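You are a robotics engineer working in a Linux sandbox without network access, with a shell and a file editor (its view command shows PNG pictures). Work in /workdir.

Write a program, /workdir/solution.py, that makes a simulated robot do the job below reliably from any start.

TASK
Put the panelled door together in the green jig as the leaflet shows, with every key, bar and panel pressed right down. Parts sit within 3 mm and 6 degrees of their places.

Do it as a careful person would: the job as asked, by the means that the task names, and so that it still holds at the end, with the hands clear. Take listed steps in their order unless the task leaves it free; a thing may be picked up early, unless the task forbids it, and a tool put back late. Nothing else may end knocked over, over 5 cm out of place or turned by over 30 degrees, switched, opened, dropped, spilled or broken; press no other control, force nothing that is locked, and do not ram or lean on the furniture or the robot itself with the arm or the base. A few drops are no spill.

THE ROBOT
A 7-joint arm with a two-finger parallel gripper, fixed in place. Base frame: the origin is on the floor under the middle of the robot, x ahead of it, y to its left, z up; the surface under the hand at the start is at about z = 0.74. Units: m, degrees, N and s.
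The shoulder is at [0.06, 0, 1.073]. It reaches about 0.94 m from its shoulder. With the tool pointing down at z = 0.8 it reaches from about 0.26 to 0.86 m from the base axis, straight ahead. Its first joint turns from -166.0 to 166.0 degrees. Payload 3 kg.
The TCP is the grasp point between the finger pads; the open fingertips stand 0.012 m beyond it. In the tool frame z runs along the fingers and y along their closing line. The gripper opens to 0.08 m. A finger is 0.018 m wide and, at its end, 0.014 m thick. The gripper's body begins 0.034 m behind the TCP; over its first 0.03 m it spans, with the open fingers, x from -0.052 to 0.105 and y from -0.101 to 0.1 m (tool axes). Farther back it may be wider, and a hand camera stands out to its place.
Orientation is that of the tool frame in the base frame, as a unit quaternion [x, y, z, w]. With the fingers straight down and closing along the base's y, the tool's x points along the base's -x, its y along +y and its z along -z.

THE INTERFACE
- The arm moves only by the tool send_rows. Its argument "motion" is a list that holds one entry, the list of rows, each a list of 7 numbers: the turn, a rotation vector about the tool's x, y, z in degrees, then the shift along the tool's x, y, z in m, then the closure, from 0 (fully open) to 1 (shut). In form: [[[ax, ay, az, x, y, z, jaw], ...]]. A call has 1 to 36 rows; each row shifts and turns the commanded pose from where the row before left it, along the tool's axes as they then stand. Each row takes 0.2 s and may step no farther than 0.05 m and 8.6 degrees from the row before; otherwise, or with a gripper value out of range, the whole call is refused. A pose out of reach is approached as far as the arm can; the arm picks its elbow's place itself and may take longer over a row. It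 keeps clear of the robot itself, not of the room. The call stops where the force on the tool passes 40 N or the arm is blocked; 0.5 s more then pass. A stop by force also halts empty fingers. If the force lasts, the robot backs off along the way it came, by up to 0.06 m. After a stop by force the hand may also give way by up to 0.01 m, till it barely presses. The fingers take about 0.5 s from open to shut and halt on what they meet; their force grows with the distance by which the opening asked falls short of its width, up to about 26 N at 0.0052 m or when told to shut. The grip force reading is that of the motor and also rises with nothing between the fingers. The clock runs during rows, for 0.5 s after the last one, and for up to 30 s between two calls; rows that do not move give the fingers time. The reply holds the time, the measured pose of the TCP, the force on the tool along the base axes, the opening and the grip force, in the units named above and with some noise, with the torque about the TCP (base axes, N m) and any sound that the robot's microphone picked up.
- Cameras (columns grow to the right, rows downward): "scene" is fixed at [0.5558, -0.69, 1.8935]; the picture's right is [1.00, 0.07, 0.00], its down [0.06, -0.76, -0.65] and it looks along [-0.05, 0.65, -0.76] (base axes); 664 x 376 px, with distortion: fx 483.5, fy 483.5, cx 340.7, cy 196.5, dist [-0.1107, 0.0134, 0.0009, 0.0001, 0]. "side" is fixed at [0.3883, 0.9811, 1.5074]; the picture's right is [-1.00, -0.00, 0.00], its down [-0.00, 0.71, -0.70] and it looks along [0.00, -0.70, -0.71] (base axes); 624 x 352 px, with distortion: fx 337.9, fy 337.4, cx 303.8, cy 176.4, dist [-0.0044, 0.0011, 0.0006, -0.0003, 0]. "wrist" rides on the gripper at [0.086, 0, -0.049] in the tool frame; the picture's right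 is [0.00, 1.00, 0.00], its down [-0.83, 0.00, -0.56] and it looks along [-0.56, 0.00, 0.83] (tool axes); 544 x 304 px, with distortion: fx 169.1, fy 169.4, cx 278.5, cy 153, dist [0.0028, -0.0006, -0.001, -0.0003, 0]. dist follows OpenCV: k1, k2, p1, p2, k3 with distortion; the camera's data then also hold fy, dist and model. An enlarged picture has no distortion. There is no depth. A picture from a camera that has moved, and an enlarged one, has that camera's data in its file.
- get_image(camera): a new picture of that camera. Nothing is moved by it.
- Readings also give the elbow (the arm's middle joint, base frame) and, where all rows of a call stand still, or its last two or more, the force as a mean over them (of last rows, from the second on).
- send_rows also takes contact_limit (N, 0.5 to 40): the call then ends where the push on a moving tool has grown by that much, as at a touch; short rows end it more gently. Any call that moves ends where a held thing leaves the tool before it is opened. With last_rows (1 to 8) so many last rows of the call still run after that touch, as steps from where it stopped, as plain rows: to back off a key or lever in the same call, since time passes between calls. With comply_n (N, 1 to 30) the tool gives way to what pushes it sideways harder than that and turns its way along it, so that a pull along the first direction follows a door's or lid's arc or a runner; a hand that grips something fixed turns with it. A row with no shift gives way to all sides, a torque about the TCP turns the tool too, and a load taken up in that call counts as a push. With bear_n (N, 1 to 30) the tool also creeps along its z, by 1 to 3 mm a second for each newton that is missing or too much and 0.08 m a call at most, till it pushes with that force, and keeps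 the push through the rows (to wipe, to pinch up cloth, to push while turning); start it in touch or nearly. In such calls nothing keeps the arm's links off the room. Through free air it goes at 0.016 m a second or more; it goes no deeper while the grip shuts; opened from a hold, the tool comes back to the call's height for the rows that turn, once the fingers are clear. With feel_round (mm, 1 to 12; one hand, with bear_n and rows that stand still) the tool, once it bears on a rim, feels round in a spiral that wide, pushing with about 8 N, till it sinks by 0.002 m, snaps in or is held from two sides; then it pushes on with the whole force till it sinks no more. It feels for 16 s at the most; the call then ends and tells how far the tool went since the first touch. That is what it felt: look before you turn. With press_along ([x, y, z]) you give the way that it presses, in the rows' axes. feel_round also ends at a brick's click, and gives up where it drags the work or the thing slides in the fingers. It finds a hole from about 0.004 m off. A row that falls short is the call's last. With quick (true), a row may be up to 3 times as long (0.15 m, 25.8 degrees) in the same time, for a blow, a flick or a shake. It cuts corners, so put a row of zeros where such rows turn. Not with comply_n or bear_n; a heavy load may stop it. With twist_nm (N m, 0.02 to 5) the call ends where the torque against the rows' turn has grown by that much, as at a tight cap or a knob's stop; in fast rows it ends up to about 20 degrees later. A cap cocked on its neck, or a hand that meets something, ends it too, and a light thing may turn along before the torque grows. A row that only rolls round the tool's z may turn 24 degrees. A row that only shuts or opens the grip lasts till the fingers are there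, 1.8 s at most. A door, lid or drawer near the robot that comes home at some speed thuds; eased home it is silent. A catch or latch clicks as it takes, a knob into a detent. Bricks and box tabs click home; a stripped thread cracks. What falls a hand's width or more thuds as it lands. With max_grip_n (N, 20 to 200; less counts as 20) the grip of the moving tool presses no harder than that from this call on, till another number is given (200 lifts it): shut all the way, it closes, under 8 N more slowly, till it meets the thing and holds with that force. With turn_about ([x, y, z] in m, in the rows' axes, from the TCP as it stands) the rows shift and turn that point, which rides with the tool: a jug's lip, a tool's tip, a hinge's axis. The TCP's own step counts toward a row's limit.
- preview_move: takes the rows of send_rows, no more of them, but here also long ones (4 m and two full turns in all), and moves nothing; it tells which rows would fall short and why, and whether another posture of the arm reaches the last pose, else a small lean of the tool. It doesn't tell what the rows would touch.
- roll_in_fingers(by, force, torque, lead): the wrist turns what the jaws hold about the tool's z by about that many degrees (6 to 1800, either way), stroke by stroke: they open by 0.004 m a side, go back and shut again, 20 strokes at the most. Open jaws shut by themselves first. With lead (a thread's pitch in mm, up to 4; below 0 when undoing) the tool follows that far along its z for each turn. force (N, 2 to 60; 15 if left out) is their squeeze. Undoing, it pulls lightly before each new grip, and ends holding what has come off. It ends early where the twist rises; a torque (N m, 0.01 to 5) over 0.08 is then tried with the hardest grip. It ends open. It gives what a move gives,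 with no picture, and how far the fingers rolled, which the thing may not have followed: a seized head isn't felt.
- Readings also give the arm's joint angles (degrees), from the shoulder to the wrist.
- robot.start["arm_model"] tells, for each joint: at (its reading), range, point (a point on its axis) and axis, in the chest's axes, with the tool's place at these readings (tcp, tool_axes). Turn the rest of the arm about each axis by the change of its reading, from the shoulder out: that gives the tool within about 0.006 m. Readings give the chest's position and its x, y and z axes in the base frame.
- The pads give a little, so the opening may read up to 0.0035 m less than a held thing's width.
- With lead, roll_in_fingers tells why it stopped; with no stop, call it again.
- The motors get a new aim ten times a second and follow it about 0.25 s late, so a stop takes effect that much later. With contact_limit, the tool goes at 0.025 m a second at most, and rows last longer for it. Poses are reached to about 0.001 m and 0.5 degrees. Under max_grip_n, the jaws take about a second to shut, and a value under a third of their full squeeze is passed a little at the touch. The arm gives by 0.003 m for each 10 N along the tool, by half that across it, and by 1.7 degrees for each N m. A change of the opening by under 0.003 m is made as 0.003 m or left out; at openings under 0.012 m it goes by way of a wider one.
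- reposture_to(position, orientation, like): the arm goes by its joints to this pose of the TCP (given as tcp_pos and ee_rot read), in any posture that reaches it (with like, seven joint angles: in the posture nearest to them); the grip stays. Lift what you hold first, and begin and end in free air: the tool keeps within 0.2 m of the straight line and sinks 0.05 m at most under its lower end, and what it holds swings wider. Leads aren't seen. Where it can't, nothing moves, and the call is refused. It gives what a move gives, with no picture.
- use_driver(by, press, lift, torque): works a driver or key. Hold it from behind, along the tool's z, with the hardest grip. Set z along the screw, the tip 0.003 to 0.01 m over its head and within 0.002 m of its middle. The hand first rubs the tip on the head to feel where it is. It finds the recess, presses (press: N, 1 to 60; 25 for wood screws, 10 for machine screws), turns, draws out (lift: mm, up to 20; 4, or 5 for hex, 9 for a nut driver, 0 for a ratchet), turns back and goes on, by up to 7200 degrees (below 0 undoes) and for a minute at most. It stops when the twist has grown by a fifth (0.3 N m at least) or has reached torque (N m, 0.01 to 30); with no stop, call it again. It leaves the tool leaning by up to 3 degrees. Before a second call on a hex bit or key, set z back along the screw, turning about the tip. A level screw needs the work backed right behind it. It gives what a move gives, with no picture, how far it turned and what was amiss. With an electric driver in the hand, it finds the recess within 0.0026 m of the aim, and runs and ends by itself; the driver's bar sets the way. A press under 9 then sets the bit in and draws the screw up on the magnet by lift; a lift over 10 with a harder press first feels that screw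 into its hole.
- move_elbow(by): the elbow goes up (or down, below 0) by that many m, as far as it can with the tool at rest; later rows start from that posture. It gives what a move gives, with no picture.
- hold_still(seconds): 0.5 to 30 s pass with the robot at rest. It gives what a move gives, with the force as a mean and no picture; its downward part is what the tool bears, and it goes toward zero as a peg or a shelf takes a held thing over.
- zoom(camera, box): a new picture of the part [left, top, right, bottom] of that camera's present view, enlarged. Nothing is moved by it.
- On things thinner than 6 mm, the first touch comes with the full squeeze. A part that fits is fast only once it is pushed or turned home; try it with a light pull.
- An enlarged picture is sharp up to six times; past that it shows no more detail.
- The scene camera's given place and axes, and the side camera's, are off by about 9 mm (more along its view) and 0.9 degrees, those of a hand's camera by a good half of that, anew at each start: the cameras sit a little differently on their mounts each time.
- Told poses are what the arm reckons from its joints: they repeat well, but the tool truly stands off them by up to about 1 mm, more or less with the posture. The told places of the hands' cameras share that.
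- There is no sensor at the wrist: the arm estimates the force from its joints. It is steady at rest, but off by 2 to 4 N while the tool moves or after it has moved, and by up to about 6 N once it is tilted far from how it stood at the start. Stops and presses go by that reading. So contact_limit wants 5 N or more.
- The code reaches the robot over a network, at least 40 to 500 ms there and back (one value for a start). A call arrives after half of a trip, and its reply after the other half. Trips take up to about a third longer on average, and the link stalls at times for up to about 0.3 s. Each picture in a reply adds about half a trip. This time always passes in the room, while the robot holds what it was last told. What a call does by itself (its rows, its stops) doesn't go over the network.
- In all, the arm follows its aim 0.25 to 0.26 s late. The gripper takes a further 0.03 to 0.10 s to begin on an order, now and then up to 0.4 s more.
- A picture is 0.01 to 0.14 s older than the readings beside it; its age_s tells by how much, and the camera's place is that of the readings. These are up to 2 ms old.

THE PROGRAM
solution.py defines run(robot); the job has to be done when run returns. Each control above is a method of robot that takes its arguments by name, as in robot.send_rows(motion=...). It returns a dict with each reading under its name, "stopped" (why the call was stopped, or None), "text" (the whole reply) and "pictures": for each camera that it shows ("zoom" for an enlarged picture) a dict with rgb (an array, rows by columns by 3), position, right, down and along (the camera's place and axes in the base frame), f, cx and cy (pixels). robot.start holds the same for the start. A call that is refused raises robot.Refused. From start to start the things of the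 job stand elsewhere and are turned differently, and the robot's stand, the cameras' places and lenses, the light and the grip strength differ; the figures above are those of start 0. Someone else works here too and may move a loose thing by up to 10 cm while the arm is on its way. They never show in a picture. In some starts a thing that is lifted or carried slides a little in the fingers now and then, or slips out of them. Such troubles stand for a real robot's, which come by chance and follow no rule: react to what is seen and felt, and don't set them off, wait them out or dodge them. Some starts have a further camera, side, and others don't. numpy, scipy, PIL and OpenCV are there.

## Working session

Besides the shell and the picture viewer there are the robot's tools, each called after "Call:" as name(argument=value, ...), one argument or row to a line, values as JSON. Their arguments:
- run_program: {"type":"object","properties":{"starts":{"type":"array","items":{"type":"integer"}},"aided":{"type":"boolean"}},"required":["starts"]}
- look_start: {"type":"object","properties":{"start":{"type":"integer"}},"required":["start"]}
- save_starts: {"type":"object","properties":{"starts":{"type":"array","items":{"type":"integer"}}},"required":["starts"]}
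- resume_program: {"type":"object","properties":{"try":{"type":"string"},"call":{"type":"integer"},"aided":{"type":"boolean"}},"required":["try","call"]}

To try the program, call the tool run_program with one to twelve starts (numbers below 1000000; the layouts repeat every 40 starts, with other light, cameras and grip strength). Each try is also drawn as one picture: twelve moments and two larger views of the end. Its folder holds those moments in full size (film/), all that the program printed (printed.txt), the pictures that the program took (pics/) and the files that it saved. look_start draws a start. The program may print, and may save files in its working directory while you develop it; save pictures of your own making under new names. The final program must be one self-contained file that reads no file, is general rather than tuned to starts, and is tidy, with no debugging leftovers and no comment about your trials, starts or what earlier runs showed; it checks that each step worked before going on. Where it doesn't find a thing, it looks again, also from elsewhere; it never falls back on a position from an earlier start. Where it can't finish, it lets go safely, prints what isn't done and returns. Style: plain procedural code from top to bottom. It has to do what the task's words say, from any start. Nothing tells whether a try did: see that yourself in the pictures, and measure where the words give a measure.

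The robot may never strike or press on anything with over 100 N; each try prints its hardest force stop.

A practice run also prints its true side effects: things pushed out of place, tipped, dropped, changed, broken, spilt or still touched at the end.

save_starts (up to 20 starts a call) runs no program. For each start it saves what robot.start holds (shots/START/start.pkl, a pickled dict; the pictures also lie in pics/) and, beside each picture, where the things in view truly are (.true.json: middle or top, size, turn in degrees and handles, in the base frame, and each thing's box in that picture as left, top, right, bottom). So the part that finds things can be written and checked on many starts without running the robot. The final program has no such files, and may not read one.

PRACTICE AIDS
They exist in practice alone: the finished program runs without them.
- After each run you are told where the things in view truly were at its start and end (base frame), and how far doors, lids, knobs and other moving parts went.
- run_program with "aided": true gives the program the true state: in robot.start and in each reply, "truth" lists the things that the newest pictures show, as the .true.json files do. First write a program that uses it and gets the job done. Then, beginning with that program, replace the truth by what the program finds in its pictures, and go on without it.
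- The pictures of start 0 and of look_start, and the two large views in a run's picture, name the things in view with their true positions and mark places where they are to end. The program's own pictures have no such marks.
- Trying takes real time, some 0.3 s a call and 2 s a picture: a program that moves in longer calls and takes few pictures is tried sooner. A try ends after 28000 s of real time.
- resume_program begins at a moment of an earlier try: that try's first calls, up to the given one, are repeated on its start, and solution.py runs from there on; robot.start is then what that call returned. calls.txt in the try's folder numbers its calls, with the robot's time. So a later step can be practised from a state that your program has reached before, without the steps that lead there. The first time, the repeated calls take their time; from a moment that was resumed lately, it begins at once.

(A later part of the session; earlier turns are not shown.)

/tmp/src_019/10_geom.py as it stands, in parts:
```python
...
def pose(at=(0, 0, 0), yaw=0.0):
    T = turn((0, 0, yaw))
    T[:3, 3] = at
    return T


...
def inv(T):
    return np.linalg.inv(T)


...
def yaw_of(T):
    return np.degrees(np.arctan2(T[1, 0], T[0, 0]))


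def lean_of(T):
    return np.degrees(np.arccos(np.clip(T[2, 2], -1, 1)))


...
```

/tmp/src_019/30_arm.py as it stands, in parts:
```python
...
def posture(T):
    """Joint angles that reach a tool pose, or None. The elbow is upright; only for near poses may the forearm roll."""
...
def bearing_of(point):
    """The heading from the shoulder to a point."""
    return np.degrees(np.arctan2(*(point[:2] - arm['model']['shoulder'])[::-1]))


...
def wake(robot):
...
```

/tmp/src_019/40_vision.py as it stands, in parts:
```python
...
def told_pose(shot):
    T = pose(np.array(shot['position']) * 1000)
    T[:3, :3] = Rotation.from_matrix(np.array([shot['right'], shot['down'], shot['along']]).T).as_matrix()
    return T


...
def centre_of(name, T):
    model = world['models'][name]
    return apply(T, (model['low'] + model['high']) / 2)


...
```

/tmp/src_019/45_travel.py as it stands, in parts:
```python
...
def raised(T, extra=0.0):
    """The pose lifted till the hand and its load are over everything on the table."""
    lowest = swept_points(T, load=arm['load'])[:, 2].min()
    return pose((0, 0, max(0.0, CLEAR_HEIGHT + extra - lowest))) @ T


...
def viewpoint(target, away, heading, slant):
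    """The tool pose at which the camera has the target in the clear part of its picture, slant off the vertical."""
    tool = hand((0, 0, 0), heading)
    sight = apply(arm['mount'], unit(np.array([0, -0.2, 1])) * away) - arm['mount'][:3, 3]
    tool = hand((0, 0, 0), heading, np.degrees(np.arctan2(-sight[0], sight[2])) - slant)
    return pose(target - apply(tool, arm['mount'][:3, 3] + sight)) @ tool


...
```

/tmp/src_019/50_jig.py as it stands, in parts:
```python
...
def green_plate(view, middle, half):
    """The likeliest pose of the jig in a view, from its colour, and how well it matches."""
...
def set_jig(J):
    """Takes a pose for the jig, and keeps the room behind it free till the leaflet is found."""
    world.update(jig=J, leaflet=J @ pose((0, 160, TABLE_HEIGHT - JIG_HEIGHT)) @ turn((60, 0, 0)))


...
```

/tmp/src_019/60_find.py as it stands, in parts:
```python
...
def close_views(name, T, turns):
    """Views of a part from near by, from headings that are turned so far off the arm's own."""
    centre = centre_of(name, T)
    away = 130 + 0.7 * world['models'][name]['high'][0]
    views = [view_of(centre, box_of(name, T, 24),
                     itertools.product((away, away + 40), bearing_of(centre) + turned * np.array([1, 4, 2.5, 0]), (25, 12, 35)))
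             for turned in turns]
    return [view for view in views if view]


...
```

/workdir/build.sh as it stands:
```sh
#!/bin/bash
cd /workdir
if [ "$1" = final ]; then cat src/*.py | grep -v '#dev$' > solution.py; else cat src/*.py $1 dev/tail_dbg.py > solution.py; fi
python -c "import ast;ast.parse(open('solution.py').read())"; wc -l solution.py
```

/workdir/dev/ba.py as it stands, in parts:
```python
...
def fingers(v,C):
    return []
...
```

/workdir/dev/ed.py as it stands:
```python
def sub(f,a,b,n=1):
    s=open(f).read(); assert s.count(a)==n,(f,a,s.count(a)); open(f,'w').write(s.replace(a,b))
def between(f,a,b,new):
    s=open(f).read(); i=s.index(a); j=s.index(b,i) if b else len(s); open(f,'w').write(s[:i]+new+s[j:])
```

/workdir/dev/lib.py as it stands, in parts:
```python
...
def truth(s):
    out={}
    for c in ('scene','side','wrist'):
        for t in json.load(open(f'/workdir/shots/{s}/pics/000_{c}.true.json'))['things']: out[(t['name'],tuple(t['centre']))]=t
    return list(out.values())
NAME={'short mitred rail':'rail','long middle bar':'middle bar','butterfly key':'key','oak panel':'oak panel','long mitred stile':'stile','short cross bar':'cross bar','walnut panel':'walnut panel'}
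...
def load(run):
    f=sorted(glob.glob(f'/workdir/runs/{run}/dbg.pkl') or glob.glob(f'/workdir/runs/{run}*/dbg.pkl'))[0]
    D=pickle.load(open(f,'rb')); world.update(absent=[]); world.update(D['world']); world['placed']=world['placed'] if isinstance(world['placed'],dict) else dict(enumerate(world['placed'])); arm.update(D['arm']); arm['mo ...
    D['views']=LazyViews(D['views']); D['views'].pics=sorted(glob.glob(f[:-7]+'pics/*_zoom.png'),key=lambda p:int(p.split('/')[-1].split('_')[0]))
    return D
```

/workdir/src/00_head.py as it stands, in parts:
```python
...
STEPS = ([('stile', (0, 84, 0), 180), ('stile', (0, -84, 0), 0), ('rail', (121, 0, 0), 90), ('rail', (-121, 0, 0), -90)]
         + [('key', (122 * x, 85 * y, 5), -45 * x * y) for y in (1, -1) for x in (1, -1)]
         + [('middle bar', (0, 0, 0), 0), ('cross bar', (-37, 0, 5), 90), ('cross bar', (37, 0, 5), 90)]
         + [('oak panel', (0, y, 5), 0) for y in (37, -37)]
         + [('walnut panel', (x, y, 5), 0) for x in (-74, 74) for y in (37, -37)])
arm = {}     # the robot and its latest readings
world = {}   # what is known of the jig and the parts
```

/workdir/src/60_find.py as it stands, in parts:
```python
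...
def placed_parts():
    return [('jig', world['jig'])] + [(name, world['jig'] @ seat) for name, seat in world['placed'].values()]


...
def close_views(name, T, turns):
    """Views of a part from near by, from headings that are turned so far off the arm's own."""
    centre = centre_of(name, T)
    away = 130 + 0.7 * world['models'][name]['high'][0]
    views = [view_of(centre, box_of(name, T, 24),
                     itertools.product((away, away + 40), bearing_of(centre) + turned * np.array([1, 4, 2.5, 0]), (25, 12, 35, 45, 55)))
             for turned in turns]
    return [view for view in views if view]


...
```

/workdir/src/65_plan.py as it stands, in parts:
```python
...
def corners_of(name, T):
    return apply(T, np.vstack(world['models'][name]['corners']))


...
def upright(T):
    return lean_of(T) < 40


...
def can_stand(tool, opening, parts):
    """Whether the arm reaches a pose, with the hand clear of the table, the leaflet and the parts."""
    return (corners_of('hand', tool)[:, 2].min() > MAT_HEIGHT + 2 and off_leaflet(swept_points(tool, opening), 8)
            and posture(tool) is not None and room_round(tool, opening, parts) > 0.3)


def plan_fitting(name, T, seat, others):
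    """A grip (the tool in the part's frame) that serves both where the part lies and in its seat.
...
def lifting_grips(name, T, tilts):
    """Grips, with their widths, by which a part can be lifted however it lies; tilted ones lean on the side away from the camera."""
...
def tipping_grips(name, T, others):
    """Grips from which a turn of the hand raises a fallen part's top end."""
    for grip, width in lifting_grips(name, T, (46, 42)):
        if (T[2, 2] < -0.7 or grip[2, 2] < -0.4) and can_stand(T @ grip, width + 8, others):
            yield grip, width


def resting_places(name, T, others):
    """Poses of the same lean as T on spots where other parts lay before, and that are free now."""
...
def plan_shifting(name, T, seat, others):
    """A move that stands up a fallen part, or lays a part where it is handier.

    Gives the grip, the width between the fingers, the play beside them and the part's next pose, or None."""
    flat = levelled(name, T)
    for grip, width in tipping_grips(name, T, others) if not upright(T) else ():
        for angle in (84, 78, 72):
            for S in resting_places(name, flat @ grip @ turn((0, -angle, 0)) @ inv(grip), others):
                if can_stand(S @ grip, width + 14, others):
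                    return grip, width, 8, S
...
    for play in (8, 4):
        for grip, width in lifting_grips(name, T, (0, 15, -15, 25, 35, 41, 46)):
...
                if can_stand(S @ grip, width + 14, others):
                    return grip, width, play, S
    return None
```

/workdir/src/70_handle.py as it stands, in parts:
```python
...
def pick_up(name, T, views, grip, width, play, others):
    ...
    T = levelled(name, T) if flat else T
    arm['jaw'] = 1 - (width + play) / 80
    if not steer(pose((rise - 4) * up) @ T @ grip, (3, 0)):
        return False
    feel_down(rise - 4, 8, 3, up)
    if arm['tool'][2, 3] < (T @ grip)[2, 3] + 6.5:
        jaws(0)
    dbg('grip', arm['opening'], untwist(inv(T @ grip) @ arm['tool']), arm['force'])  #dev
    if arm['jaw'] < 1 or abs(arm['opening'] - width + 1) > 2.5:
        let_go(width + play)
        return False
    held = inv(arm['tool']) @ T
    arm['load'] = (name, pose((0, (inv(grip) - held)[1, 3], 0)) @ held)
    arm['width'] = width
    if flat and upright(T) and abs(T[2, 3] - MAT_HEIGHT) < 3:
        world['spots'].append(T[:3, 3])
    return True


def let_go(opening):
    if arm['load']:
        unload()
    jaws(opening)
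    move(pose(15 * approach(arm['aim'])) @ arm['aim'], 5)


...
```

```bash
cd /workdir && python - <<'EOF'
import sys; sys.path.insert(0,'dev')
from ed import *
sub('src/60_find.py', "(25, 12, 35)))", "(25, 12, 35, 45, 55)))")
between('src/65_plan.py', "    for play in (8, 4):\n        for grip, width in lifting_grips", None, '''    handy = (S for S in itertools.islice(resting_places(name, flat, others), 64)
             if (plan_fitting(name, S, seat, others) if upright(S) else any(tipping_grips(name, S, others))))
    places = list(itertools.islice(handy, 16))
    for play in (8, 4):
        for grip, width in lifting_grips(name, T, (0, 15, -15, 25, 35, 41, 46)):
            for S in places if can_stand(T @ grip, width + play, others) else ():
                if can_stand(S @ grip, width + 14, others):
                    return grip, width, play, S
    return None
''')
EOF
cat > dev/t_reach.py <<'EOF'
exec(open('/workdir/dev/lib.py').read())
class R: pass
for s in eval(sys.argv[1]):
    st=pickle.load(open(f'/workdir/shots/{s}/start.pkl','rb')); r=R(); r.start=st; wake(r)
    p=st['pictures']['scene']
    v=dict(image=p['rgb'].astype(np.float32),f=p['f'],centre=np.array([p['cx'],p['cy']])-.5,eye=told_pose(p),fingers=[])
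    J,m=green_plate(v,(400,0),800); set_jig(J); world.update(placed={},loose=[],spots=[])
    parts=[]
    for t in truth(s):
        n=NAME[t['name']]
        if t['tilt']>5: continue
        T=pose((t['centre'][0]*1000,t['centre'][1]*1000,t['foot_top_z'][0]*1000),t['yaw']); parts.append((n,T))
    world['spots']=[T[:3,3] for n,T in parts]
    out=[]
    for n,T in parts:
        c=centre_of(n,T); away=130+0.7*world['models'][n]['high'][0]; got=[]
        for turned in (-35,35):
            for stand in itertools.product((away,away+40),bearing_of(c)+turned*np.array([1,4,2.5,0]),(25,12,35,45,55)):
                V=viewpoint(c,*stand); j=posture(V)
                if j is not None and abs(j[2])<1 and np.allclose(raised(V),V): got.append((round(stand[1]-bearing_of(c)),stand[2])); break
        seat=[pose(*x[1:]) for x in STEPS if x[0]==n][0]; t0=time.time()
        o=placed_parts()
        f=plan_fitting(n,T,seat,o); g=None if f else plan_shifting(n,T,seat,o)
        if not f or len(got)<2 or max(x[1] for x in got)>35 or abs(got[0][0]-got[1][0])<30:
            out.append('%s r%.0f %s %s %.0fs'%(n,np.linalg.norm(c[:2]-arm['model']['shoulder']),got,'fit' if f else 'shift%.0f'%(180-lean_of(g[0])) if g else 'NONE',time.time()-t0))
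    print(s,'%.2f'%m,'; '.join(out),flush=True)
EOF
export OMP_NUM_THREADS=1; (timeout 550 python dev/t_reach.py "range(0,20)" > /tmp/r0.txt 2>&1 &) ; timeout 550 python dev/t_reach.py "range(20,40)" > /tmp/r1.txt 2>&1; sleep 5; cat /tmp/r0.txt /tmp/r1.txt | cut -c1-420
```

```text
0 0.85 oak panel r805 [(-35, 35), (35, 35)] shift15 2s; walnut panel r863 [(-35, 45), (35, 45)] shift35 2s
1 0.86 key r243 [(-140, 55), (140, 55)] fit 0s
2 0.83 walnut panel r818 [(-35, 35), (35, 35)] shift15 2s; oak panel r820 [(-35, 35), (35, 35)] shift15 2s; walnut panel r863 [(-35, 45), (35, 45)] shift35 2s
3 0.81 oak panel r803 [(-35, 35), (35, 35)] shift15 2s; walnut panel r874 [(-35, 55), (35, 55)] shift35 2s
4 0.88 oak panel r804 [(-35, 35), (35, 35)] shift15 2s; walnut panel r879 [(-35, 55), (35, 55)] shift35 2s
5 0.72 
6 0.81 
7 0.77 
8 0.80 
9 0.84 walnut panel r840 [(-35, 45), (35, 45)] shift35 2s
10 0.77 walnut panel r807 [(-35, 35), (35, 35)] shift15 2s; oak panel r838 [(-35, 45), (35, 45)] shift15 2s; walnut panel r867 [(-35, 45), (35, 45)] NONE 2s
11 0.82 walnut panel r839 [(-35, 45), (35, 45)] shift15 2s
12 0.88 
13 0.85 walnut panel r808 [(-35, 35), (35, 35)] shift15 2s
14 0.85 
15 0.86 walnut panel r812 [(-35, 35), (35, 35)] shift15 2s; oak panel r833 [(-35, 45), (35, 35)] shift15 2s; walnut panel r867 [(-35, 45), (35, 45)] shift46 2s
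16 0.85 walnut panel r856 [(-35, 45), (35, 45)] shift25 2s
17 0.87 walnut panel r825 [(-35, 35), (35, 35)] shift15 2s
18 0.84 
19 0.64 oak panel r803 [(-35, 35), (35, 35)] shift15 2s; walnut panel r835 [(-35, 45), (35, 45)] shift15 2s
20 0.73 walnut panel r834 [(-35, 45), (35, 45)] shift15 2s
21 0.86 
22 0.84 
23 0.77 walnut panel r808 [(-35, 35), (35, 35)] shift15 2s; oak panel r835 [(-35, 45), (35, 45)] shift15 2s; walnut panel r882 [(-35, 55), (35, 55)] shift35 2s
24 0.84 
25 0.60 oak panel r812 [(-35, 35), (35, 35)] shift15 2s; walnut panel r880 [(-35, 55), (35, 55)] NONE 2s
26 0.76 oak panel r801 [(-35, 35), (35, 35)] shift15 2s; walnut panel r817 [(-35, 35), (35, 35)] shift15 2s
27 0.88 walnut panel r813 [(-35, 35), (35, 35)] shift15 2s
28 0.77 
29 0.79 walnut panel r821 [(-35, 35), (35, 35)] shift15 2s; oak panel r833 [(-35, 35), (35, 35)] shift15 2s; walnut panel r872 [(-35, 55), (35, 55)] shift41 2s
30 0.78 walnut panel r811 [(-35, 35), (35, 35)] shift15 2s; oak panel r804 [(-35, 35), (35, 35)] shift15 1s; walnut panel r853 [(-35, 45), (35, 45)] shift25 2s
31 0.87 
32 0.82 
33 0.84 walnut panel r823 [(-35, 35), (35, 35)] shift15 2s; oak panel r839 [(-35, 45), (35, 45)] shift25 2s; walnut panel r875 [(-35, 55), (35, 55)] NONE 2s
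34 0.53 walnut panel r809 [(-35, 35), (35, 35)] shift15 2s; oak panel r813 [(-35, 35), (35, 35)] shift15 2s; walnut panel r856 [(-35, 45), (35, 45)] shift35 2s
35 0.86 oak panel r817 [(-35, 35), (35, 35)] shift15 2s; walnut panel r844 [(-35, 45), (35, 45)] shift35 2s
36 0.87 
37 0.70 
38 0.55 oak panel r803 [(-35, 35), (35, 35)] shift15 2s; walnut panel r819 [(-35, 35), (35, 35)] shift15 1s
39 0.87 walnut panel r879 [(-35, 55), (35, 55)] NONE 2s
```

```bash
cd /workdir && cat > dev/t_reach2.py <<'EOF'
exec(open('/workdir/dev/lib.py').read())
class R: pass
for s in eval(sys.argv[1]):
    st=pickle.load(open(f'/workdir/shots/{s}/start.pkl','rb')); r=R(); r.start=st; wake(r)
    if s==10: print(arm['model']['range'].T)
    t=max(truth(s),key=lambda t:np.hypot(t['centre'][0]-.06,t['centre'][1]))
    T=pose((t['centre'][0]*1000,t['centre'][1]*1000,748),t['yaw']); b=bearing_of(T[:3,3])
    print(s,t['centre'],'skew %.0f'%((t['yaw']-b+45)%90-45))
    for tilt in (25,35,41,46):
        best=None
        for g,w in lifting_grips('walnut panel',T,(tilt,)):
            for pull in range(-40,60,2):
                G=pose((-pull*np.cos(np.radians(b)),-pull*np.sin(np.radians(b)),0))@T@g
                j=posture(G)
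                if j is not None:
                    if best is None or pull<best[0]: best=(pull,j.round(0),corners_of('hand',G)[:,2].min().round(0), posture(pose((0,0,40))@G) is not None)
                    break
        print('   ',tilt,best)
EOF
OMP_NUM_THREADS=1 timeout 500 python dev/t_reach2.py "[10,25,33,39,23]"
```

```text
[[-164.  -99. -164.    6. -164.  -33. -209.]
 [ 164.   99.  164.  174.  164.  179.  119.]]
10 [0.915, 0.141, 0.758] skew 37
    25 (26, array([  13.,   81.,    0.,   34.,  -26.,   53., -109.]), np.float64(783.0), True)
    35 (12, array([ 14.,  82.,   0.,  35., -39.,  50., -99.]), np.float64(772.0), True)
    41 (8, array([ 15.,  82.,   0.,  35., -48.,  49., -93.]), np.float64(766.0), True)
    46 (6, array([ 15.,  83.,   0.,  36., -55.,  49., -88.]), np.float64(760.0), True)
25 [0.939, 0.037, 0.758] skew 11
    25 (12, array([   2.,   82.,    0.,   36.,    8.,   38., -196.]), np.float64(783.0), True)
    35 (-14, array([   2.,   86.,    0.,   33.,   14.,   27., -201.]), np.float64(772.0), True)
    41 None
    46 None
33 [0.933, 0.063, 0.758] skew 44
    25 (28, array([   7.,   81.,    0.,   35.,  -25.,   49., -117.]), np.float64(783.0), True)
    35 (10, array([   8.,   83.,    0.,   35.,  -38.,   45., -107.]), np.float64(772.0), True)
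    41 (6, array([  8.,  82.,   0.,  36., -48.,  43., -99.]), np.float64(766.0), True)
    46 (2, array([  9.,  84.,   0.,  35., -55.,  43., -94.]), np.float64(760.0), True)
39 [0.936, 0.074, 0.758] skew 25
    25 (52, array([  9.,  81.,   0.,  34., -27.,  59., -98.]), np.float64(783.0), True)
    35 (44, array([ 11.,  81.,   0.,  35., -40.,  58., -89.]), np.float64(772.0), True)
    41 (42, array([ 12.,  82.,   0.,  34., -47.,  59., -84.]), np.float64(766.0), True)
    46 (42, array([ 13.,  82.,   0.,  35., -53.,  59., -80.]), np.float64(760.0), True)
23 [0.942, -0.016, 0.758] skew -31
    25 (24, array([   1.,   81.,    0.,   37.,  -20.,   43., -135.]), np.float64(783.0), True)
    35 (0, array([   1.,   85.,    0.,   33.,  -32.,   36., -125.]), np.float64(772.0), True)
    41 (-6, array([   1.,   85.,    0.,   33.,  -42.,   32., -117.]), np.float64(766.0), True)
    46 (-8, array([   1.,   85.,    0.,   35.,  -52.,   29., -108.]), np.float64(760.0), True)
```

```bash
cd /workdir && python - <<'EOF'
import sys; sys.path.insert(0,'dev')
from ed import *
between('src/65_plan.py', "    for play in (8, 4):\n        for grip, width in lifting_grips", None, '''    # A panel that is too far off to be gripped square is gripped askew, and turns between the fingers.
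    for skew, play in [(0, 8), (0, 4)] + [(skew, 22) for skew in (10, -10, 20, -20, 30, -30) if 'panel' in name]:
        for grip, width in lifting_grips(name, T, (0, 15, -15, 25, 35, 41, 46)):
            askew = pose(yaw=skew) @ grip
            for S in places if can_stand(T @ askew, width + play, others) else ():
                if can_stand(S @ grip, width + 14, others):
                    return askew, width, play, S
    return None
''')
sub('src/70_handle.py', '''    if arm['jaw'] < 1 or abs(arm['opening'] - width + 1) > 2.5:
        let_go(width + play)
        return False
    held = inv(arm['tool']) @ T
    arm['load'] = (name, pose((0, (inv(grip) - held)[1, 3], 0)) @ held)
    arm['width'] = width
''', '''    skew = (yaw_of(grip @ pose(yaw=90)) + 45) % 90 - 45 if 'panel' in name else 0
    if arm['jaw'] < 1 or not -3.5 < arm['opening'] - width < 1.5 + abs(skew) / 2:
        let_go(width + play)
        return False
    held = inv(arm['tool']) @ T @ pose(yaw=skew)
    arm['load'] = (name, pose((0, (inv(grip) - held)[1, 3], 0)) @ held)
    arm['width'] = width
''')
EOF
sed -i "s/'shift%.0f'%(180-lean_of(g\[0\]))/'shift%.0f skew%.0f'%(180-lean_of(g[0]),(yaw_of(g[0]@pose(yaw=90))+45)%90-45)/" dev/t_reach.py
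OMP_NUM_THREADS=1 timeout 500 python dev/t_reach.py "[10,25,33,39,23,15,29]"
```

```text
10 0.77 walnut panel r807 [(-35, 35), (35, 35)] shift15 skew0 1s; oak panel r838 [(-35, 45), (35, 45)] shift15 skew0 2s; walnut panel r867 [(-35, 45), (35, 45)] shift35 skew10 2s
25 0.60 oak panel r812 [(-35, 35), (35, 35)] shift15 skew0 2s; walnut panel r880 [(-35, 55), (35, 55)] shift35 skew-10 2s
33 0.84 walnut panel r823 [(-35, 35), (35, 35)] shift15 skew0 1s; oak panel r839 [(-35, 45), (35, 45)] shift25 skew0 2s; walnut panel r875 [(-35, 55), (35, 55)] shift35 skew10 2s
39 0.87 walnut panel r879 [(-35, 55), (35, 55)] shift35 skew-20 2s
23 0.77 walnut panel r808 [(-35, 35), (35, 35)] shift15 skew0 2s; oak panel r835 [(-35, 45), (35, 45)] shift15 skew0 2s; walnut panel r882 [(-35, 55), (35, 55)] shift35 skew0 2s
15 0.86 walnut panel r812 [(-35, 35), (35, 35)] shift15 skew0 2s; oak panel r833 [(-35, 45), (35, 35)] shift15 skew0 2s; walnut panel r867 [(-35, 45), (35, 45)] shift46 skew0 2s
29 0.79 walnut panel r821 [(-35, 35), (35, 35)] shift15 skew0 1s; oak panel r833 [(-35, 35), (35, 35)] shift15 skew0 2s; walnut panel r872 [(-35, 55), (35, 55)] shift41 skew0 2s
```

```bash
cd /workdir && ./build.sh
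```

```text
1488 solution.py
```

Call:
run_program(
  starts=[1,7,21,23,25,39,10,33,2,5],
  aided=true,
)

```text
start 1: the program ran to its end; ended at 1579 s after 874 calls; force stops 0; side effects: none; picture: runs/029_start1/film.png
truly, at the start (base frame, m): long mitred stile middle [0.447, 0.255, 0.757], turned -4.0 degrees; short mitred rail middle [0.48, 0.116, 0.757], turned -4.0 degrees; short cross bar middle [0.428, -0.453, 0.754], turned 2.0 degrees; long mitred stile middle [0.442, 0.187, 0.757], turned -4.0 degrees; short mitred rail middle [0.476, 0.049, 0.757], turned -4.0 degrees; short cross bar middle [0.429, -0.493, 0.754], turned 2.0 degrees; long middle bar middle [0.446, -0.408, 0.757], turned 2.0 degrees; walnut panel middle [0.334, -0.605, 0.758], turned -88.0 degrees; walnut panel middle [0.484, -0.599, 0.758], turned -88.0 degrees; oak panel middle [0.409, -0.602, 0.758], turned -88.0 degrees; oak panel middle [0.573, -0.521, 0.758], turned -88.0 degrees; walnut panel middle [0.574, -0.602, 0.758], turned -170.0 degrees; walnut panel middle [0.321, -0.533, 0.758], turned -88.0 degrees; butterfly key middle [0.283, 0.156, 0.76], turned 39.0 degrees; butterfly key middle [0.294, 0.066, 0.76], turned -96.0 degrees; butterfly key middle [0.334, 0.137, 0.76], turned -53.0 degrees
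truly, at the end (base frame, m): long mitred stile middle [0.38, -0.189, 0.767], turned -90.0 degrees; short mitred rail middle [0.466, -0.311, 0.763], turned 0.0 degrees; short cross bar middle [0.466, -0.152, 0.766], turned 0.0 degrees; long mitred stile middle [0.55, -0.19, 0.763], turned 90.0 degrees; short mitred rail middle [0.467, -0.063, 0.768], turned 177.0 degrees; short cross bar middle [0.466, -0.226, 0.766], turned 0.0 degrees; long middle bar middle [0.466, -0.189, 0.763], turned 90.0 degrees; walnut panel middle [0.429, -0.116, 0.769], turned -90.0 degrees; walnut panel middle [0.503, -0.264, 0.769], turned -90.0 degrees; oak panel middle [0.503, -0.189, 0.769], turned -91.0 degrees; oak panel middle [0.429, -0.189, 0.767], turned -90.0 degrees; walnut panel middle [0.429, -0.263, 0.769], turned 180.0 degrees; walnut panel middle [0.504, -0.116, 0.769], turned -90.0 degrees; butterfly key middle [0.552, -0.07, 0.779], turned 135.0 degrees; butterfly key middle [0.382, -0.312, 0.776], turned -45.0 degrees; butterfly key middle [0.55, -0.312, 0.771], turned -131.0 degrees
Not done: stile, rail, key, key, key, middle bar
real 1879 s; cpu 161 s; MB 307 calls 874 placed 11

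start 7: the program ran to its end; ended at 1444 s after 867 calls; force stops 0; side effects: none; picture: runs/029_start7/film.png
truly, at the start (base frame, m): long mitred stile middle [0.503, 0.311, 0.757], turned -4.0 degrees; short mitred rail middle [0.493, 0.18, 0.757], turned -3.0 degrees; short cross bar middle [0.424, -0.421, 0.754], turned 0.0 degrees; long mitred stile middle [0.455, 0.25, 0.757], turned -3.0 degrees; short mitred rail middle [0.489, 0.112, 0.757], turned -3.0 degrees; short cross bar middle [0.424, -0.461, 0.754], turned 0.0 degrees; long middle bar middle [0.444, -0.377, 0.757], turned 0.0 degrees; walnut panel middle [0.324, -0.569, 0.758], turned -90.0 degrees; walnut panel middle [0.474, -0.569, 0.758], turned -90.0 degrees; oak panel middle [0.399, -0.569, 0.758], turned -90.0 degrees; oak panel middle [0.566, -0.495, 0.758], turned -90.0 degrees; walnut panel middle [0.549, -0.569, 0.758], turned -90.0 degrees; walnut panel middle [0.314, -0.497, 0.758], turned -90.0 degrees; butterfly key middle [0.319, 0.212, 0.76], turned 150.0 degrees; butterfly key middle [0.27, 0.146, 0.747], turned 81.0 degrees; butterfly key middle [0.356, 0.181, 0.76], turned -87.0 degrees
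truly, at the end (base frame, m): long mitred stile middle [0.382, -0.142, 0.763], turned -90.0 degrees; short mitred rail middle [0.467, -0.02, 0.767], turned -180.0 degrees; short cross bar middle [0.467, -0.106, 0.767], turned 0.0 degrees; long mitred stile middle [0.55, -0.142, 0.763], turned 90.0 degrees; short mitred rail middle [0.466, -0.264, 0.763], turned 0.0 degrees; short cross bar middle [0.466, -0.179, 0.766], turned 0.0 degrees; long middle bar middle [0.467, -0.142, 0.764], turned 90.0 degrees; walnut panel middle [0.429, -0.069, 0.77], turned -90.0 degrees; walnut panel middle [0.504, -0.217, 0.769], turned -90.0 degrees; oak panel middle [0.504, -0.142, 0.769], turned -90.0 degrees; oak panel middle [0.429, -0.143, 0.77], turned -90.0 degrees; walnut panel middle [0.43, -0.216, 0.769], turned -91.0 degrees; walnut panel middle [0.504, -0.069, 0.77], turned -90.0 degrees; butterfly key middle [0.382, -0.265, 0.772], turned 135.0 degrees; butterfly key middle [0.381, -0.022, 0.776], turned 45.0 degrees; butterfly key middle [0.551, -0.264, 0.771], turned -134.0 degrees
Not done: rail, key, key
real 1616 s; cpu 161 s; MB 314 calls 867 placed 14

start 21: the program ran to its end; ended at 1126 s after 685 calls; force stops 0; side effects: none; picture: runs/029_start21/film.png
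truly, at the start (base frame, m): long mitred stile middle [0.107, 0.593, 0.757], turned 46.0 degrees; short mitred rail middle [0.234, 0.529, 0.757], turned 46.0 degrees; short cross bar middle [0.579, 0.073, 0.754], turned 48.0 degrees; long mitred stile middle [0.156, 0.546, 0.757], turned 46.0 degrees; short mitred rail middle [0.283, 0.482, 0.757], turned 46.0 degrees; short cross bar middle [0.608, 0.046, 0.754], turned 48.0 degrees; long middle bar middle [0.559, 0.117, 0.757], turned 48.0 degrees; walnut panel middle [0.622, -0.101, 0.758], turned -42.0 degrees; walnut panel middle [0.722, 0.011, 0.758], turned -42.0 degrees; oak panel middle [0.672, -0.045, 0.758], turned -42.0 degrees; oak panel middle [0.729, 0.129, 0.758], turned -42.0 degrees; walnut panel middle [0.809, 0.097, 0.758], turned -125.0 degrees; walnut panel middle [0.561, -0.06, 0.758], turned -42.0 degrees; butterfly key middle [0.099, 0.381, 0.76], turned -81.0 degrees; butterfly key middle [0.153, 0.355, 0.76], turned -46.0 degrees; butterfly key middle [0.144, 0.426, 0.76], turned -38.0 degrees
truly, at the end (base frame, m): long mitred stile middle [0.37, 0.242, 0.763], turned -45.0 degrees; short mitred rail middle [0.344, 0.388, 0.763], turned -135.0 degrees; short cross bar middle [0.404, 0.329, 0.765], turned 45.0 degrees; long mitred stile middle [0.489, 0.362, 0.763], turned 135.0 degrees; short mitred rail middle [0.515, 0.217, 0.763], turned 45.0 degrees; short cross bar middle [0.561, 0.161, 0.746], turned 49.0 degrees; long middle bar middle [0.43, 0.302, 0.763], turned 135.0 degrees; walnut panel middle [0.622, -0.101, 0.758], turned -42.0 degrees; walnut panel middle [0.722, 0.011, 0.758], turned -42.0 degrees; oak panel middle [0.672, -0.045, 0.758], turned -42.0 degrees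; oak panel middle [0.729, 0.129, 0.758], turned -42.0 degrees; walnut panel middle [0.809, 0.097, 0.758], turned -125.0 degrees; walnut panel middle [0.561, -0.06, 0.758], turned -42.0 degrees; butterfly key middle [0.403, 0.449, 0.771], turned -180.0 degrees; butterfly key middle [0.576, 0.276, 0.771], turned -90.0 degrees; butterfly key middle [0.283, 0.328, 0.771], turned -90.0 degrees
Not done: cross bar, oak panel, oak panel, walnut panel, walnut panel, walnut panel, walnut panel
real 941 s; cpu 88 s; MB 313 calls 685 placed 10

start 23: the program ran to its end; ended at 1294 s after 869 calls; force stops 1, the hardest at 40 N; side effects: none; picture: runs/029_start23/film.png
truly, at the start (base frame, m): long mitred stile middle [0.236, 0.536, 0.757], turned 47.0 degrees; short mitred rail middle [0.364, 0.474, 0.757], turned 47.0 degrees; short cross bar middle [0.735, 0.032, 0.754], turned 38.0 degrees; long mitred stile middle [0.286, 0.49, 0.757], turned 47.0 degrees; short mitred rail middle [0.414, 0.428, 0.757], turned 47.0 degrees; short cross bar middle [0.759, 0.001, 0.754], turned 38.0 degrees; long middle bar middle [0.723, 0.079, 0.757], turned 38.0 degrees; walnut panel middle [0.748, -0.146, 0.758], turned -52.0 degrees; walnut panel middle [0.866, -0.053, 0.758], turned -52.0 degrees; oak panel middle [0.807, -0.099, 0.758], turned -52.0 degrees; oak panel middle [0.892, 0.062, 0.758], turned -52.0 degrees; walnut panel middle [0.942, -0.016, 0.758], turned -32.0 degrees; walnut panel middle [0.695, -0.096, 0.758], turned -52.0 degrees; butterfly key middle [0.245, 0.337, 0.76], turned -53.0 degrees; butterfly key middle [0.262, 0.254, 0.747], turned -39.0 degrees; butterfly key middle [0.276, 0.37, 0.76], turned -37.0 degrees
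truly, at the end (base frame, m): long mitred stile middle [0.511, 0.17, 0.763], turned -45.0 degrees; short mitred rail middle [0.485, 0.316, 0.763], turned -135.0 degrees; short cross bar middle [0.545, 0.256, 0.766], turned 45.0 degrees; long mitred stile middle [0.63, 0.289, 0.763], turned 135.0 degrees; short mitred rail middle [0.656, 0.145, 0.763], turned 45.0 degrees; short cross bar middle [0.597, 0.204, 0.765], turned 45.0 degrees; long middle bar middle [0.571, 0.23, 0.763], turned 135.0 degrees; walnut panel middle [0.492, 0.257, 0.769], turned -45.0 degrees; walnut panel middle [0.649, 0.204, 0.769], turned -45.0 degrees; oak panel middle [0.597, 0.256, 0.769], turned -45.0 degrees; oak panel middle [0.545, 0.204, 0.769], turned -45.0 degrees; walnut panel middle [0.597, 0.151, 0.769], turned -45.0 degrees; walnut panel middle [0.545, 0.309, 0.769], turned -45.0 degrees; butterfly key middle [0.545, 0.376, 0.771], turned -1.0 degrees; butterfly key middle [0.716, 0.204, 0.771], turned -91.0 degrees; butterfly key middle [0.596, 0.084, 0.771], turned 0.0 degrees
real 1178 s; cpu 66 s; MB 314 calls 869 placed 17

start 25: the program ran to its end; ended at 1586 s after 1095 calls; force stops 2, the hardest at 91 N; side effects: none; picture: runs/029_start25/film.png
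truly, at the start (base frame, m): long mitred stile middle [0.204, 0.587, 0.757], turned 43.0 degrees; short mitred rail middle [0.328, 0.516, 0.757], turned 43.0 degrees; short cross bar middle [0.714, 0.045, 0.754], turned 44.0 degrees; long mitred stile middle [0.251, 0.537, 0.757], turned 43.0 degrees; short mitred rail middle [0.374, 0.467, 0.757], turned 43.0 degrees; short cross bar middle [0.742, 0.016, 0.754], turned 44.0 degrees; long middle bar middle [0.698, 0.09, 0.757], turned 44.0 degrees; walnut panel middle [0.745, -0.131, 0.758], turned -46.0 degrees; walnut panel middle [0.853, -0.026, 0.758], turned -46.0 degrees; oak panel middle [0.799, -0.079, 0.758], turned -46.0 degrees; oak panel middle [0.867, 0.091, 0.758], turned -46.0 degrees; walnut panel middle [0.939, 0.037, 0.758], turned 13.0 degrees; walnut panel middle [0.688, -0.086, 0.758], turned -46.0 degrees; butterfly key middle [0.199, 0.388, 0.76], turned -57.0 degrees; butterfly key middle [0.237, 0.347, 0.76], turned -49.0 degrees; butterfly key middle [0.232, 0.418, 0.76], turned -41.0 degrees
truly, at the end (base frame, m): long mitred stile middle [0.478, 0.204, 0.763], turned -45.0 degrees; short mitred rail middle [0.451, 0.349, 0.763], turned -135.0 degrees; short cross bar middle [0.511, 0.289, 0.773], turned 45.0 degrees; long mitred stile middle [0.597, 0.323, 0.763], turned 135.0 degrees; short mitred rail middle [0.622, 0.177, 0.769], turned 45.0 degrees; short cross bar middle [0.563, 0.237, 0.775], turned 45.0 degrees; long middle bar middle [0.537, 0.263, 0.77], turned 135.0 degrees; walnut panel middle [0.745, -0.131, 0.758], turned -46.0 degrees; walnut panel middle [0.853, -0.026, 0.758], turned -46.0 degrees; oak panel middle [0.561, 0.288, 0.764], turned -45.0 degrees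; oak panel middle [0.51, 0.237, 0.773], turned -45.0 degrees; walnut panel middle [0.939, 0.037, 0.758], turned 13.0 degrees; walnut panel middle [0.376, 0.467, 0.758], turned -45.0 degrees; butterfly key middle [0.512, 0.41, 0.772], turned 0.0 degrees; butterfly key middle [0.683, 0.238, 0.778], turned -93.0 degrees; butterfly key middle [0.391, 0.289, 0.772], turned -90.0 degrees
Not done: walnut panel, walnut panel, walnut panel, walnut panel
real 1994 s; cpu 90 s; MB 313 calls 1095 placed 13

start 39: the program ran to its end; ended at 1266 s after 864 calls; force stops 0; side effects: none; picture: runs/029_start39/film.png
truly, at the start (base frame, m): long mitred stile middle [0.202, 0.575, 0.757], turned 48.0 degrees; short mitred rail middle [0.331, 0.514, 0.757], turned 48.0 degrees; short cross bar middle [0.698, 0.049, 0.754], turned 50.0 degrees; long mitred stile middle [0.252, 0.529, 0.757], turned 48.0 degrees; short mitred rail middle [0.381, 0.468, 0.757], turned 48.0 degrees; short cross bar middle [0.729, 0.023, 0.754], turned 50.0 degrees; long middle bar middle [0.677, 0.092, 0.757], turned 50.0 degrees; walnut panel middle [0.748, -0.123, 0.758], turned -40.0 degrees; walnut panel middle [0.844, -0.008, 0.758], turned -40.0 degrees; oak panel middle [0.796, -0.065, 0.758], turned -40.0 degrees; oak panel middle [0.846, 0.11, 0.758], turned -40.0 degrees; walnut panel middle [0.936, 0.074, 0.758], turned -150.0 degrees; walnut panel middle [0.686, -0.084, 0.758], turned -40.0 degrees; butterfly key middle [0.144, 0.364, 0.752], turned 56.0 degrees; butterfly key middle [0.234, 0.327, 0.76], turned 32.0 degrees; butterfly key middle [0.24, 0.399, 0.76], turned -98.0 degrees
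truly, at the end (base frame, m): long mitred stile middle [0.477, 0.207, 0.763], turned -45.0 degrees; short mitred rail middle [0.451, 0.352, 0.763], turned -135.0 degrees; short cross bar middle [0.51, 0.292, 0.765], turned 45.0 degrees; long mitred stile middle [0.595, 0.325, 0.763], turned 135.0 degrees; short mitred rail middle [0.621, 0.18, 0.763], turned 45.0 degrees; short cross bar middle [0.562, 0.24, 0.765], turned 45.0 degrees; long middle bar middle [0.536, 0.266, 0.763], turned 135.0 degrees; walnut panel middle [0.562, 0.188, 0.769], turned -45.0 degrees; walnut panel middle [0.51, 0.345, 0.769], turned -45.0 degrees; oak panel middle [0.562, 0.292, 0.769], turned -45.0 degrees; oak panel middle [0.51, 0.24, 0.769], turned -45.0 degrees; walnut panel middle [0.458, 0.293, 0.769], turned -135.0 degrees; walnut panel middle [0.614, 0.24, 0.769], turned -45.0 degrees; butterfly key middle [0.682, 0.24, 0.771], turned 90.0 degrees; butterfly key middle [0.51, 0.412, 0.771], turned -1.0 degrees; butterfly key middle [0.561, 0.12, 0.771], turned 180.0 degrees
real 1316 s; cpu 63 s; MB 313 calls 864 placed 17

start 10: the program ran to its end; ended at 1367 s after 871 calls; force stops 0; side effects: none; picture: runs/029_start10/film.png
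truly, at the start (base frame, m): long mitred stile middle [0.292, 0.707, 0.757], turned 57.0 degrees; short mitred rail middle [0.396, 0.593, 0.757], turned 44.0 degrees; short cross bar middle [0.721, 0.155, 0.754], turned 46.0 degrees; long mitred stile middle [0.318, 0.612, 0.757], turned 44.0 degrees; short mitred rail middle [0.444, 0.544, 0.757], turned 44.0 degrees; short cross bar middle [0.75, 0.127, 0.754], turned 46.0 degrees; long middle bar middle [0.704, 0.2, 0.757], turned 46.0 degrees; walnut panel middle [0.757, -0.02, 0.758], turned -44.0 degrees; walnut panel middle [0.862, 0.088, 0.758], turned -44.0 degrees; oak panel middle [0.81, 0.034, 0.758], turned -44.0 degrees; oak panel middle [0.873, 0.205, 0.758], turned -44.0 degrees; walnut panel middle [0.915, 0.141, 0.758], turned -44.0 degrees; walnut panel middle [0.699, 0.024, 0.758], turned -44.0 degrees; butterfly key middle [0.261, 0.45, 0.76], turned -63.0 degrees; butterfly key middle [0.31, 0.421, 0.76], turned -48.0 degrees; butterfly key middle [0.302, 0.492, 0.76], turned -40.0 degrees
truly, at the end (base frame, m): long mitred stile middle [0.511, 0.313, 0.763], turned -45.0 degrees; short mitred rail middle [0.485, 0.458, 0.763], turned -135.0 degrees; short cross bar middle [0.547, 0.397, 0.778], turned 48.0 degrees; long mitred stile middle [0.63, 0.432, 0.763], turned 135.0 degrees; short mitred rail middle [0.657, 0.287, 0.767], turned 45.0 degrees; short cross bar middle [0.597, 0.347, 0.766], turned 45.0 degrees; long middle bar middle [0.57, 0.373, 0.764], turned 135.0 degrees; walnut panel middle [0.494, 0.397, 0.769], turned -44.0 degrees; walnut panel middle [0.649, 0.347, 0.77], turned -45.0 degrees; oak panel middle [0.597, 0.4, 0.77], turned -45.0 degrees; oak panel middle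 [0.543, 0.347, 0.769], turned -45.0 degrees; walnut panel middle [0.596, 0.294, 0.77], turned -45.0 degrees; walnut panel middle [0.544, 0.452, 0.769], turned -45.0 degrees; butterfly key middle [0.716, 0.348, 0.776], turned -90.0 degrees; butterfly key middle [0.544, 0.519, 0.772], turned 0.0 degrees; butterfly key middle [0.424, 0.399, 0.771], turned -90.0 degrees
Not done: rail, key, key, cross bar
real 1548 s; cpu 142 s; MB 313 calls 871 placed 13

start 33: the program ran to its end; ended at 1580 s after 1154 calls; force stops 0; side effects: none; picture: runs/029_start33/film.png
truly, at the start (base frame, m): long mitred stile middle [0.269, 0.588, 0.757], turned 46.0 degrees; short mitred rail middle [0.395, 0.523, 0.757], turned 46.0 degrees; short cross bar middle [0.739, 0.07, 0.754], turned 48.0 degrees; long mitred stile middle [0.317, 0.54, 0.757], turned 46.0 degrees; short mitred rail middle [0.444, 0.475, 0.757], turned 46.0 degrees; short cross bar middle [0.769, 0.043, 0.754], turned 48.0 degrees; long middle bar middle [0.72, 0.114, 0.757], turned 48.0 degrees; walnut panel middle [0.782, -0.104, 0.758], turned -42.0 degrees; walnut panel middle [0.883, 0.007, 0.758], turned -42.0 degrees; oak panel middle [0.832, -0.048, 0.758], turned -42.0 degrees; oak panel middle [0.89, 0.125, 0.758], turned -42.0 degrees; walnut panel middle [0.933, 0.063, 0.758], turned -42.0 degrees; walnut panel middle [0.722, -0.063, 0.758], turned -42.0 degrees; butterfly key middle [0.272, 0.389, 0.76], turned -54.0 degrees; butterfly key middle [0.296, 0.342, 0.76], turned -15.0 degrees; butterfly key middle [0.303, 0.421, 0.76], turned -38.0 degrees
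truly, at the end (base frame, m): long mitred stile middle [0.514, 0.239, 0.767], turned -45.0 degrees; short mitred rail middle [0.661, 0.211, 0.768], turned 45.0 degrees; short cross bar middle [0.548, 0.324, 0.771], turned 45.0 degrees; long mitred stile middle [0.635, 0.359, 0.767], turned 136.0 degrees; short mitred rail middle [0.488, 0.384, 0.766], turned -135.0 degrees; short cross bar middle [0.6, 0.272, 0.768], turned 45.0 degrees; long middle bar middle [0.574, 0.299, 0.766], turned 135.0 degrees; walnut panel middle [0.496, 0.324, 0.773], turned -45.0 degrees; walnut panel middle [0.308, 0.422, 0.758], turned -45.0 degrees; oak panel middle [0.6, 0.325, 0.768], turned -45.0 degrees; oak panel middle [0.548, 0.272, 0.772], turned 45.0 degrees; walnut panel middle [0.933, 0.063, 0.758], turned -42.0 degrees; walnut panel middle [0.548, 0.376, 0.773], turned -45.0 degrees; butterfly key middle [0.547, 0.444, 0.777], turned 0.0 degrees; butterfly key middle [0.427, 0.325, 0.774], turned -89.0 degrees; butterfly key middle [0.72, 0.273, 0.778], turned -90.0 degrees
Not done: walnut panel, walnut panel
real 2109 s; cpu 125 s; MB 313 calls 1154 placed 15

start 2: the program ran to its end; ended at 737 s after 477 calls; force stops 0; side effects: none; picture: runs/029_start2/film.png
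truly, at the start (base frame, m): long mitred stile middle [0.234, 0.485, 0.757], turned 39.0 degrees; short mitred rail middle [0.353, 0.406, 0.757], turned 39.0 degrees; short cross bar middle [0.729, -0.033, 0.754], turned 47.0 degrees; long mitred stile middle [0.277, 0.432, 0.757], turned 39.0 degrees; short mitred rail middle [0.396, 0.354, 0.757], turned 39.0 degrees; short cross bar middle [0.758, -0.06, 0.754], turned 47.0 degrees; long middle bar middle [0.71, 0.012, 0.757], turned 47.0 degrees; walnut panel middle [0.77, -0.207, 0.758], turned -43.0 degrees; walnut panel middle [0.872, -0.096, 0.758], turned -43.0 degrees; oak panel middle [0.821, -0.152, 0.758], turned -43.0 degrees; oak panel middle [0.88, 0.021, 0.758], turned -43.0 degrees; walnut panel middle [0.922, -0.041, 0.758], turned -43.0 degrees; walnut panel middle [0.71, -0.165, 0.758], turned -43.0 degrees; butterfly key middle [0.201, 0.31, 0.76], turned 6.0 degrees; butterfly key middle [0.241, 0.26, 0.76], turned -15.0 degrees; butterfly key middle [0.251, 0.315, 0.76], turned -45.0 degrees
truly, at the end (base frame, m): long mitred stile middle [0.476, 0.134, 0.763], turned -45.0 degrees; short mitred rail middle [0.449, 0.279, 0.763], turned -135.0 degrees; short cross bar middle [0.729, -0.033, 0.754], turned 47.0 degrees; long mitred stile middle [0.594, 0.254, 0.763], turned 135.0 degrees; short mitred rail middle [0.621, 0.109, 0.763], turned 45.0 degrees; short cross bar middle [0.758, -0.06, 0.754], turned 47.0 degrees; long middle bar middle [0.71, 0.012, 0.757], turned 47.0 degrees; walnut panel middle [0.77, -0.207, 0.758], turned -43.0 degrees; walnut panel middle [0.872, -0.096, 0.758], turned -43.0 degrees; oak panel middle [0.821, -0.152, 0.758], turned -43.0 degrees; oak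 panel middle [0.88, 0.021, 0.758], turned -43.0 degrees; walnut panel middle [0.922, -0.041, 0.758], turned -43.0 degrees; walnut panel middle [0.71, -0.165, 0.758], turned -43.0 degrees; butterfly key middle [0.507, 0.34, 0.771], turned 2.0 degrees; butterfly key middle [0.241, 0.26, 0.76], turned -15.0 degrees; butterfly key middle [0.682, 0.169, 0.771], turned -89.0 degrees
Not done: key, middle bar, cross bar, cross bar, oak panel, oak panel, walnut panel, walnut panel, walnut panel, walnut panel
real 607 s; cpu 53 s; MB 313 calls 477 placed 7

start 5: the program ran to its end; ended at 1132 s after 708 calls; force stops 1, the hardest at 40 N; side effects: none; picture: runs/029_start5/film.png
truly, at the start (base frame, m): long mitred stile middle [0.171, 0.666, 0.757], turned 42.0 degrees; short mitred rail middle [0.292, 0.593, 0.757], turned 42.0 degrees; short cross bar middle [0.645, 0.16, 0.754], turned 46.0 degrees; long mitred stile middle [0.216, 0.616, 0.757], turned 42.0 degrees; short mitred rail middle [0.338, 0.542, 0.757], turned 42.0 degrees; short cross bar middle [0.674, 0.132, 0.754], turned 46.0 degrees; long middle bar middle [0.628, 0.205, 0.757], turned 46.0 degrees; walnut panel middle [0.682, -0.015, 0.758], turned -44.0 degrees; walnut panel middle [0.787, 0.093, 0.758], turned -44.0 degrees; oak panel middle [0.734, 0.039, 0.758], turned -44.0 degrees; oak panel middle [0.797, 0.211, 0.758], turned -44.0 degrees; walnut panel middle [0.839, 0.147, 0.758], turned -44.0 degrees; walnut panel middle [0.624, 0.028, 0.758], turned -44.0 degrees; butterfly key middle [0.16, 0.467, 0.76], turned -58.0 degrees; butterfly key middle [0.198, 0.425, 0.76], turned -50.0 degrees; butterfly key middle [0.194, 0.497, 0.76], turned -42.0 degrees
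truly, at the end (base frame, m): long mitred stile middle [0.439, 0.314, 0.763], turned -45.0 degrees; short mitred rail middle [0.583, 0.287, 0.763], turned 45.0 degrees; short cross bar middle [0.471, 0.4, 0.772], turned 46.0 degrees; long mitred stile middle [0.557, 0.432, 0.763], turned 135.0 degrees; short mitred rail middle [0.413, 0.459, 0.763], turned -135.0 degrees; short cross bar middle [0.524, 0.347, 0.766], turned 45.0 degrees; long middle bar middle [0.498, 0.373, 0.763], turned 135.0 degrees; walnut panel middle [0.682, -0.015, 0.758], turned -44.0 degrees; walnut panel middle [0.787, 0.093, 0.758], turned -44.0 degrees; oak panel middle [0.524, 0.399, 0.769], turned -45.0 degrees; oak panel middle [0.472, 0.346, 0.769], turned -45.0 degrees; walnut panel middle [0.839, 0.147, 0.758], turned -44.0 degrees; walnut panel middle [0.201, 0.502, 0.758], turned -135.0 degrees; butterfly key middle [0.524, 0.227, 0.772], turned 1.0 degrees; butterfly key middle [0.352, 0.4, 0.772], turned -92.0 degrees; butterfly key middle [0.644, 0.347, 0.772], turned -89.0 degrees
Not done: walnut panel, walnut panel, walnut panel, walnut panel
real 982 s; cpu 49 s; MB 313 calls 708 placed 13
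```

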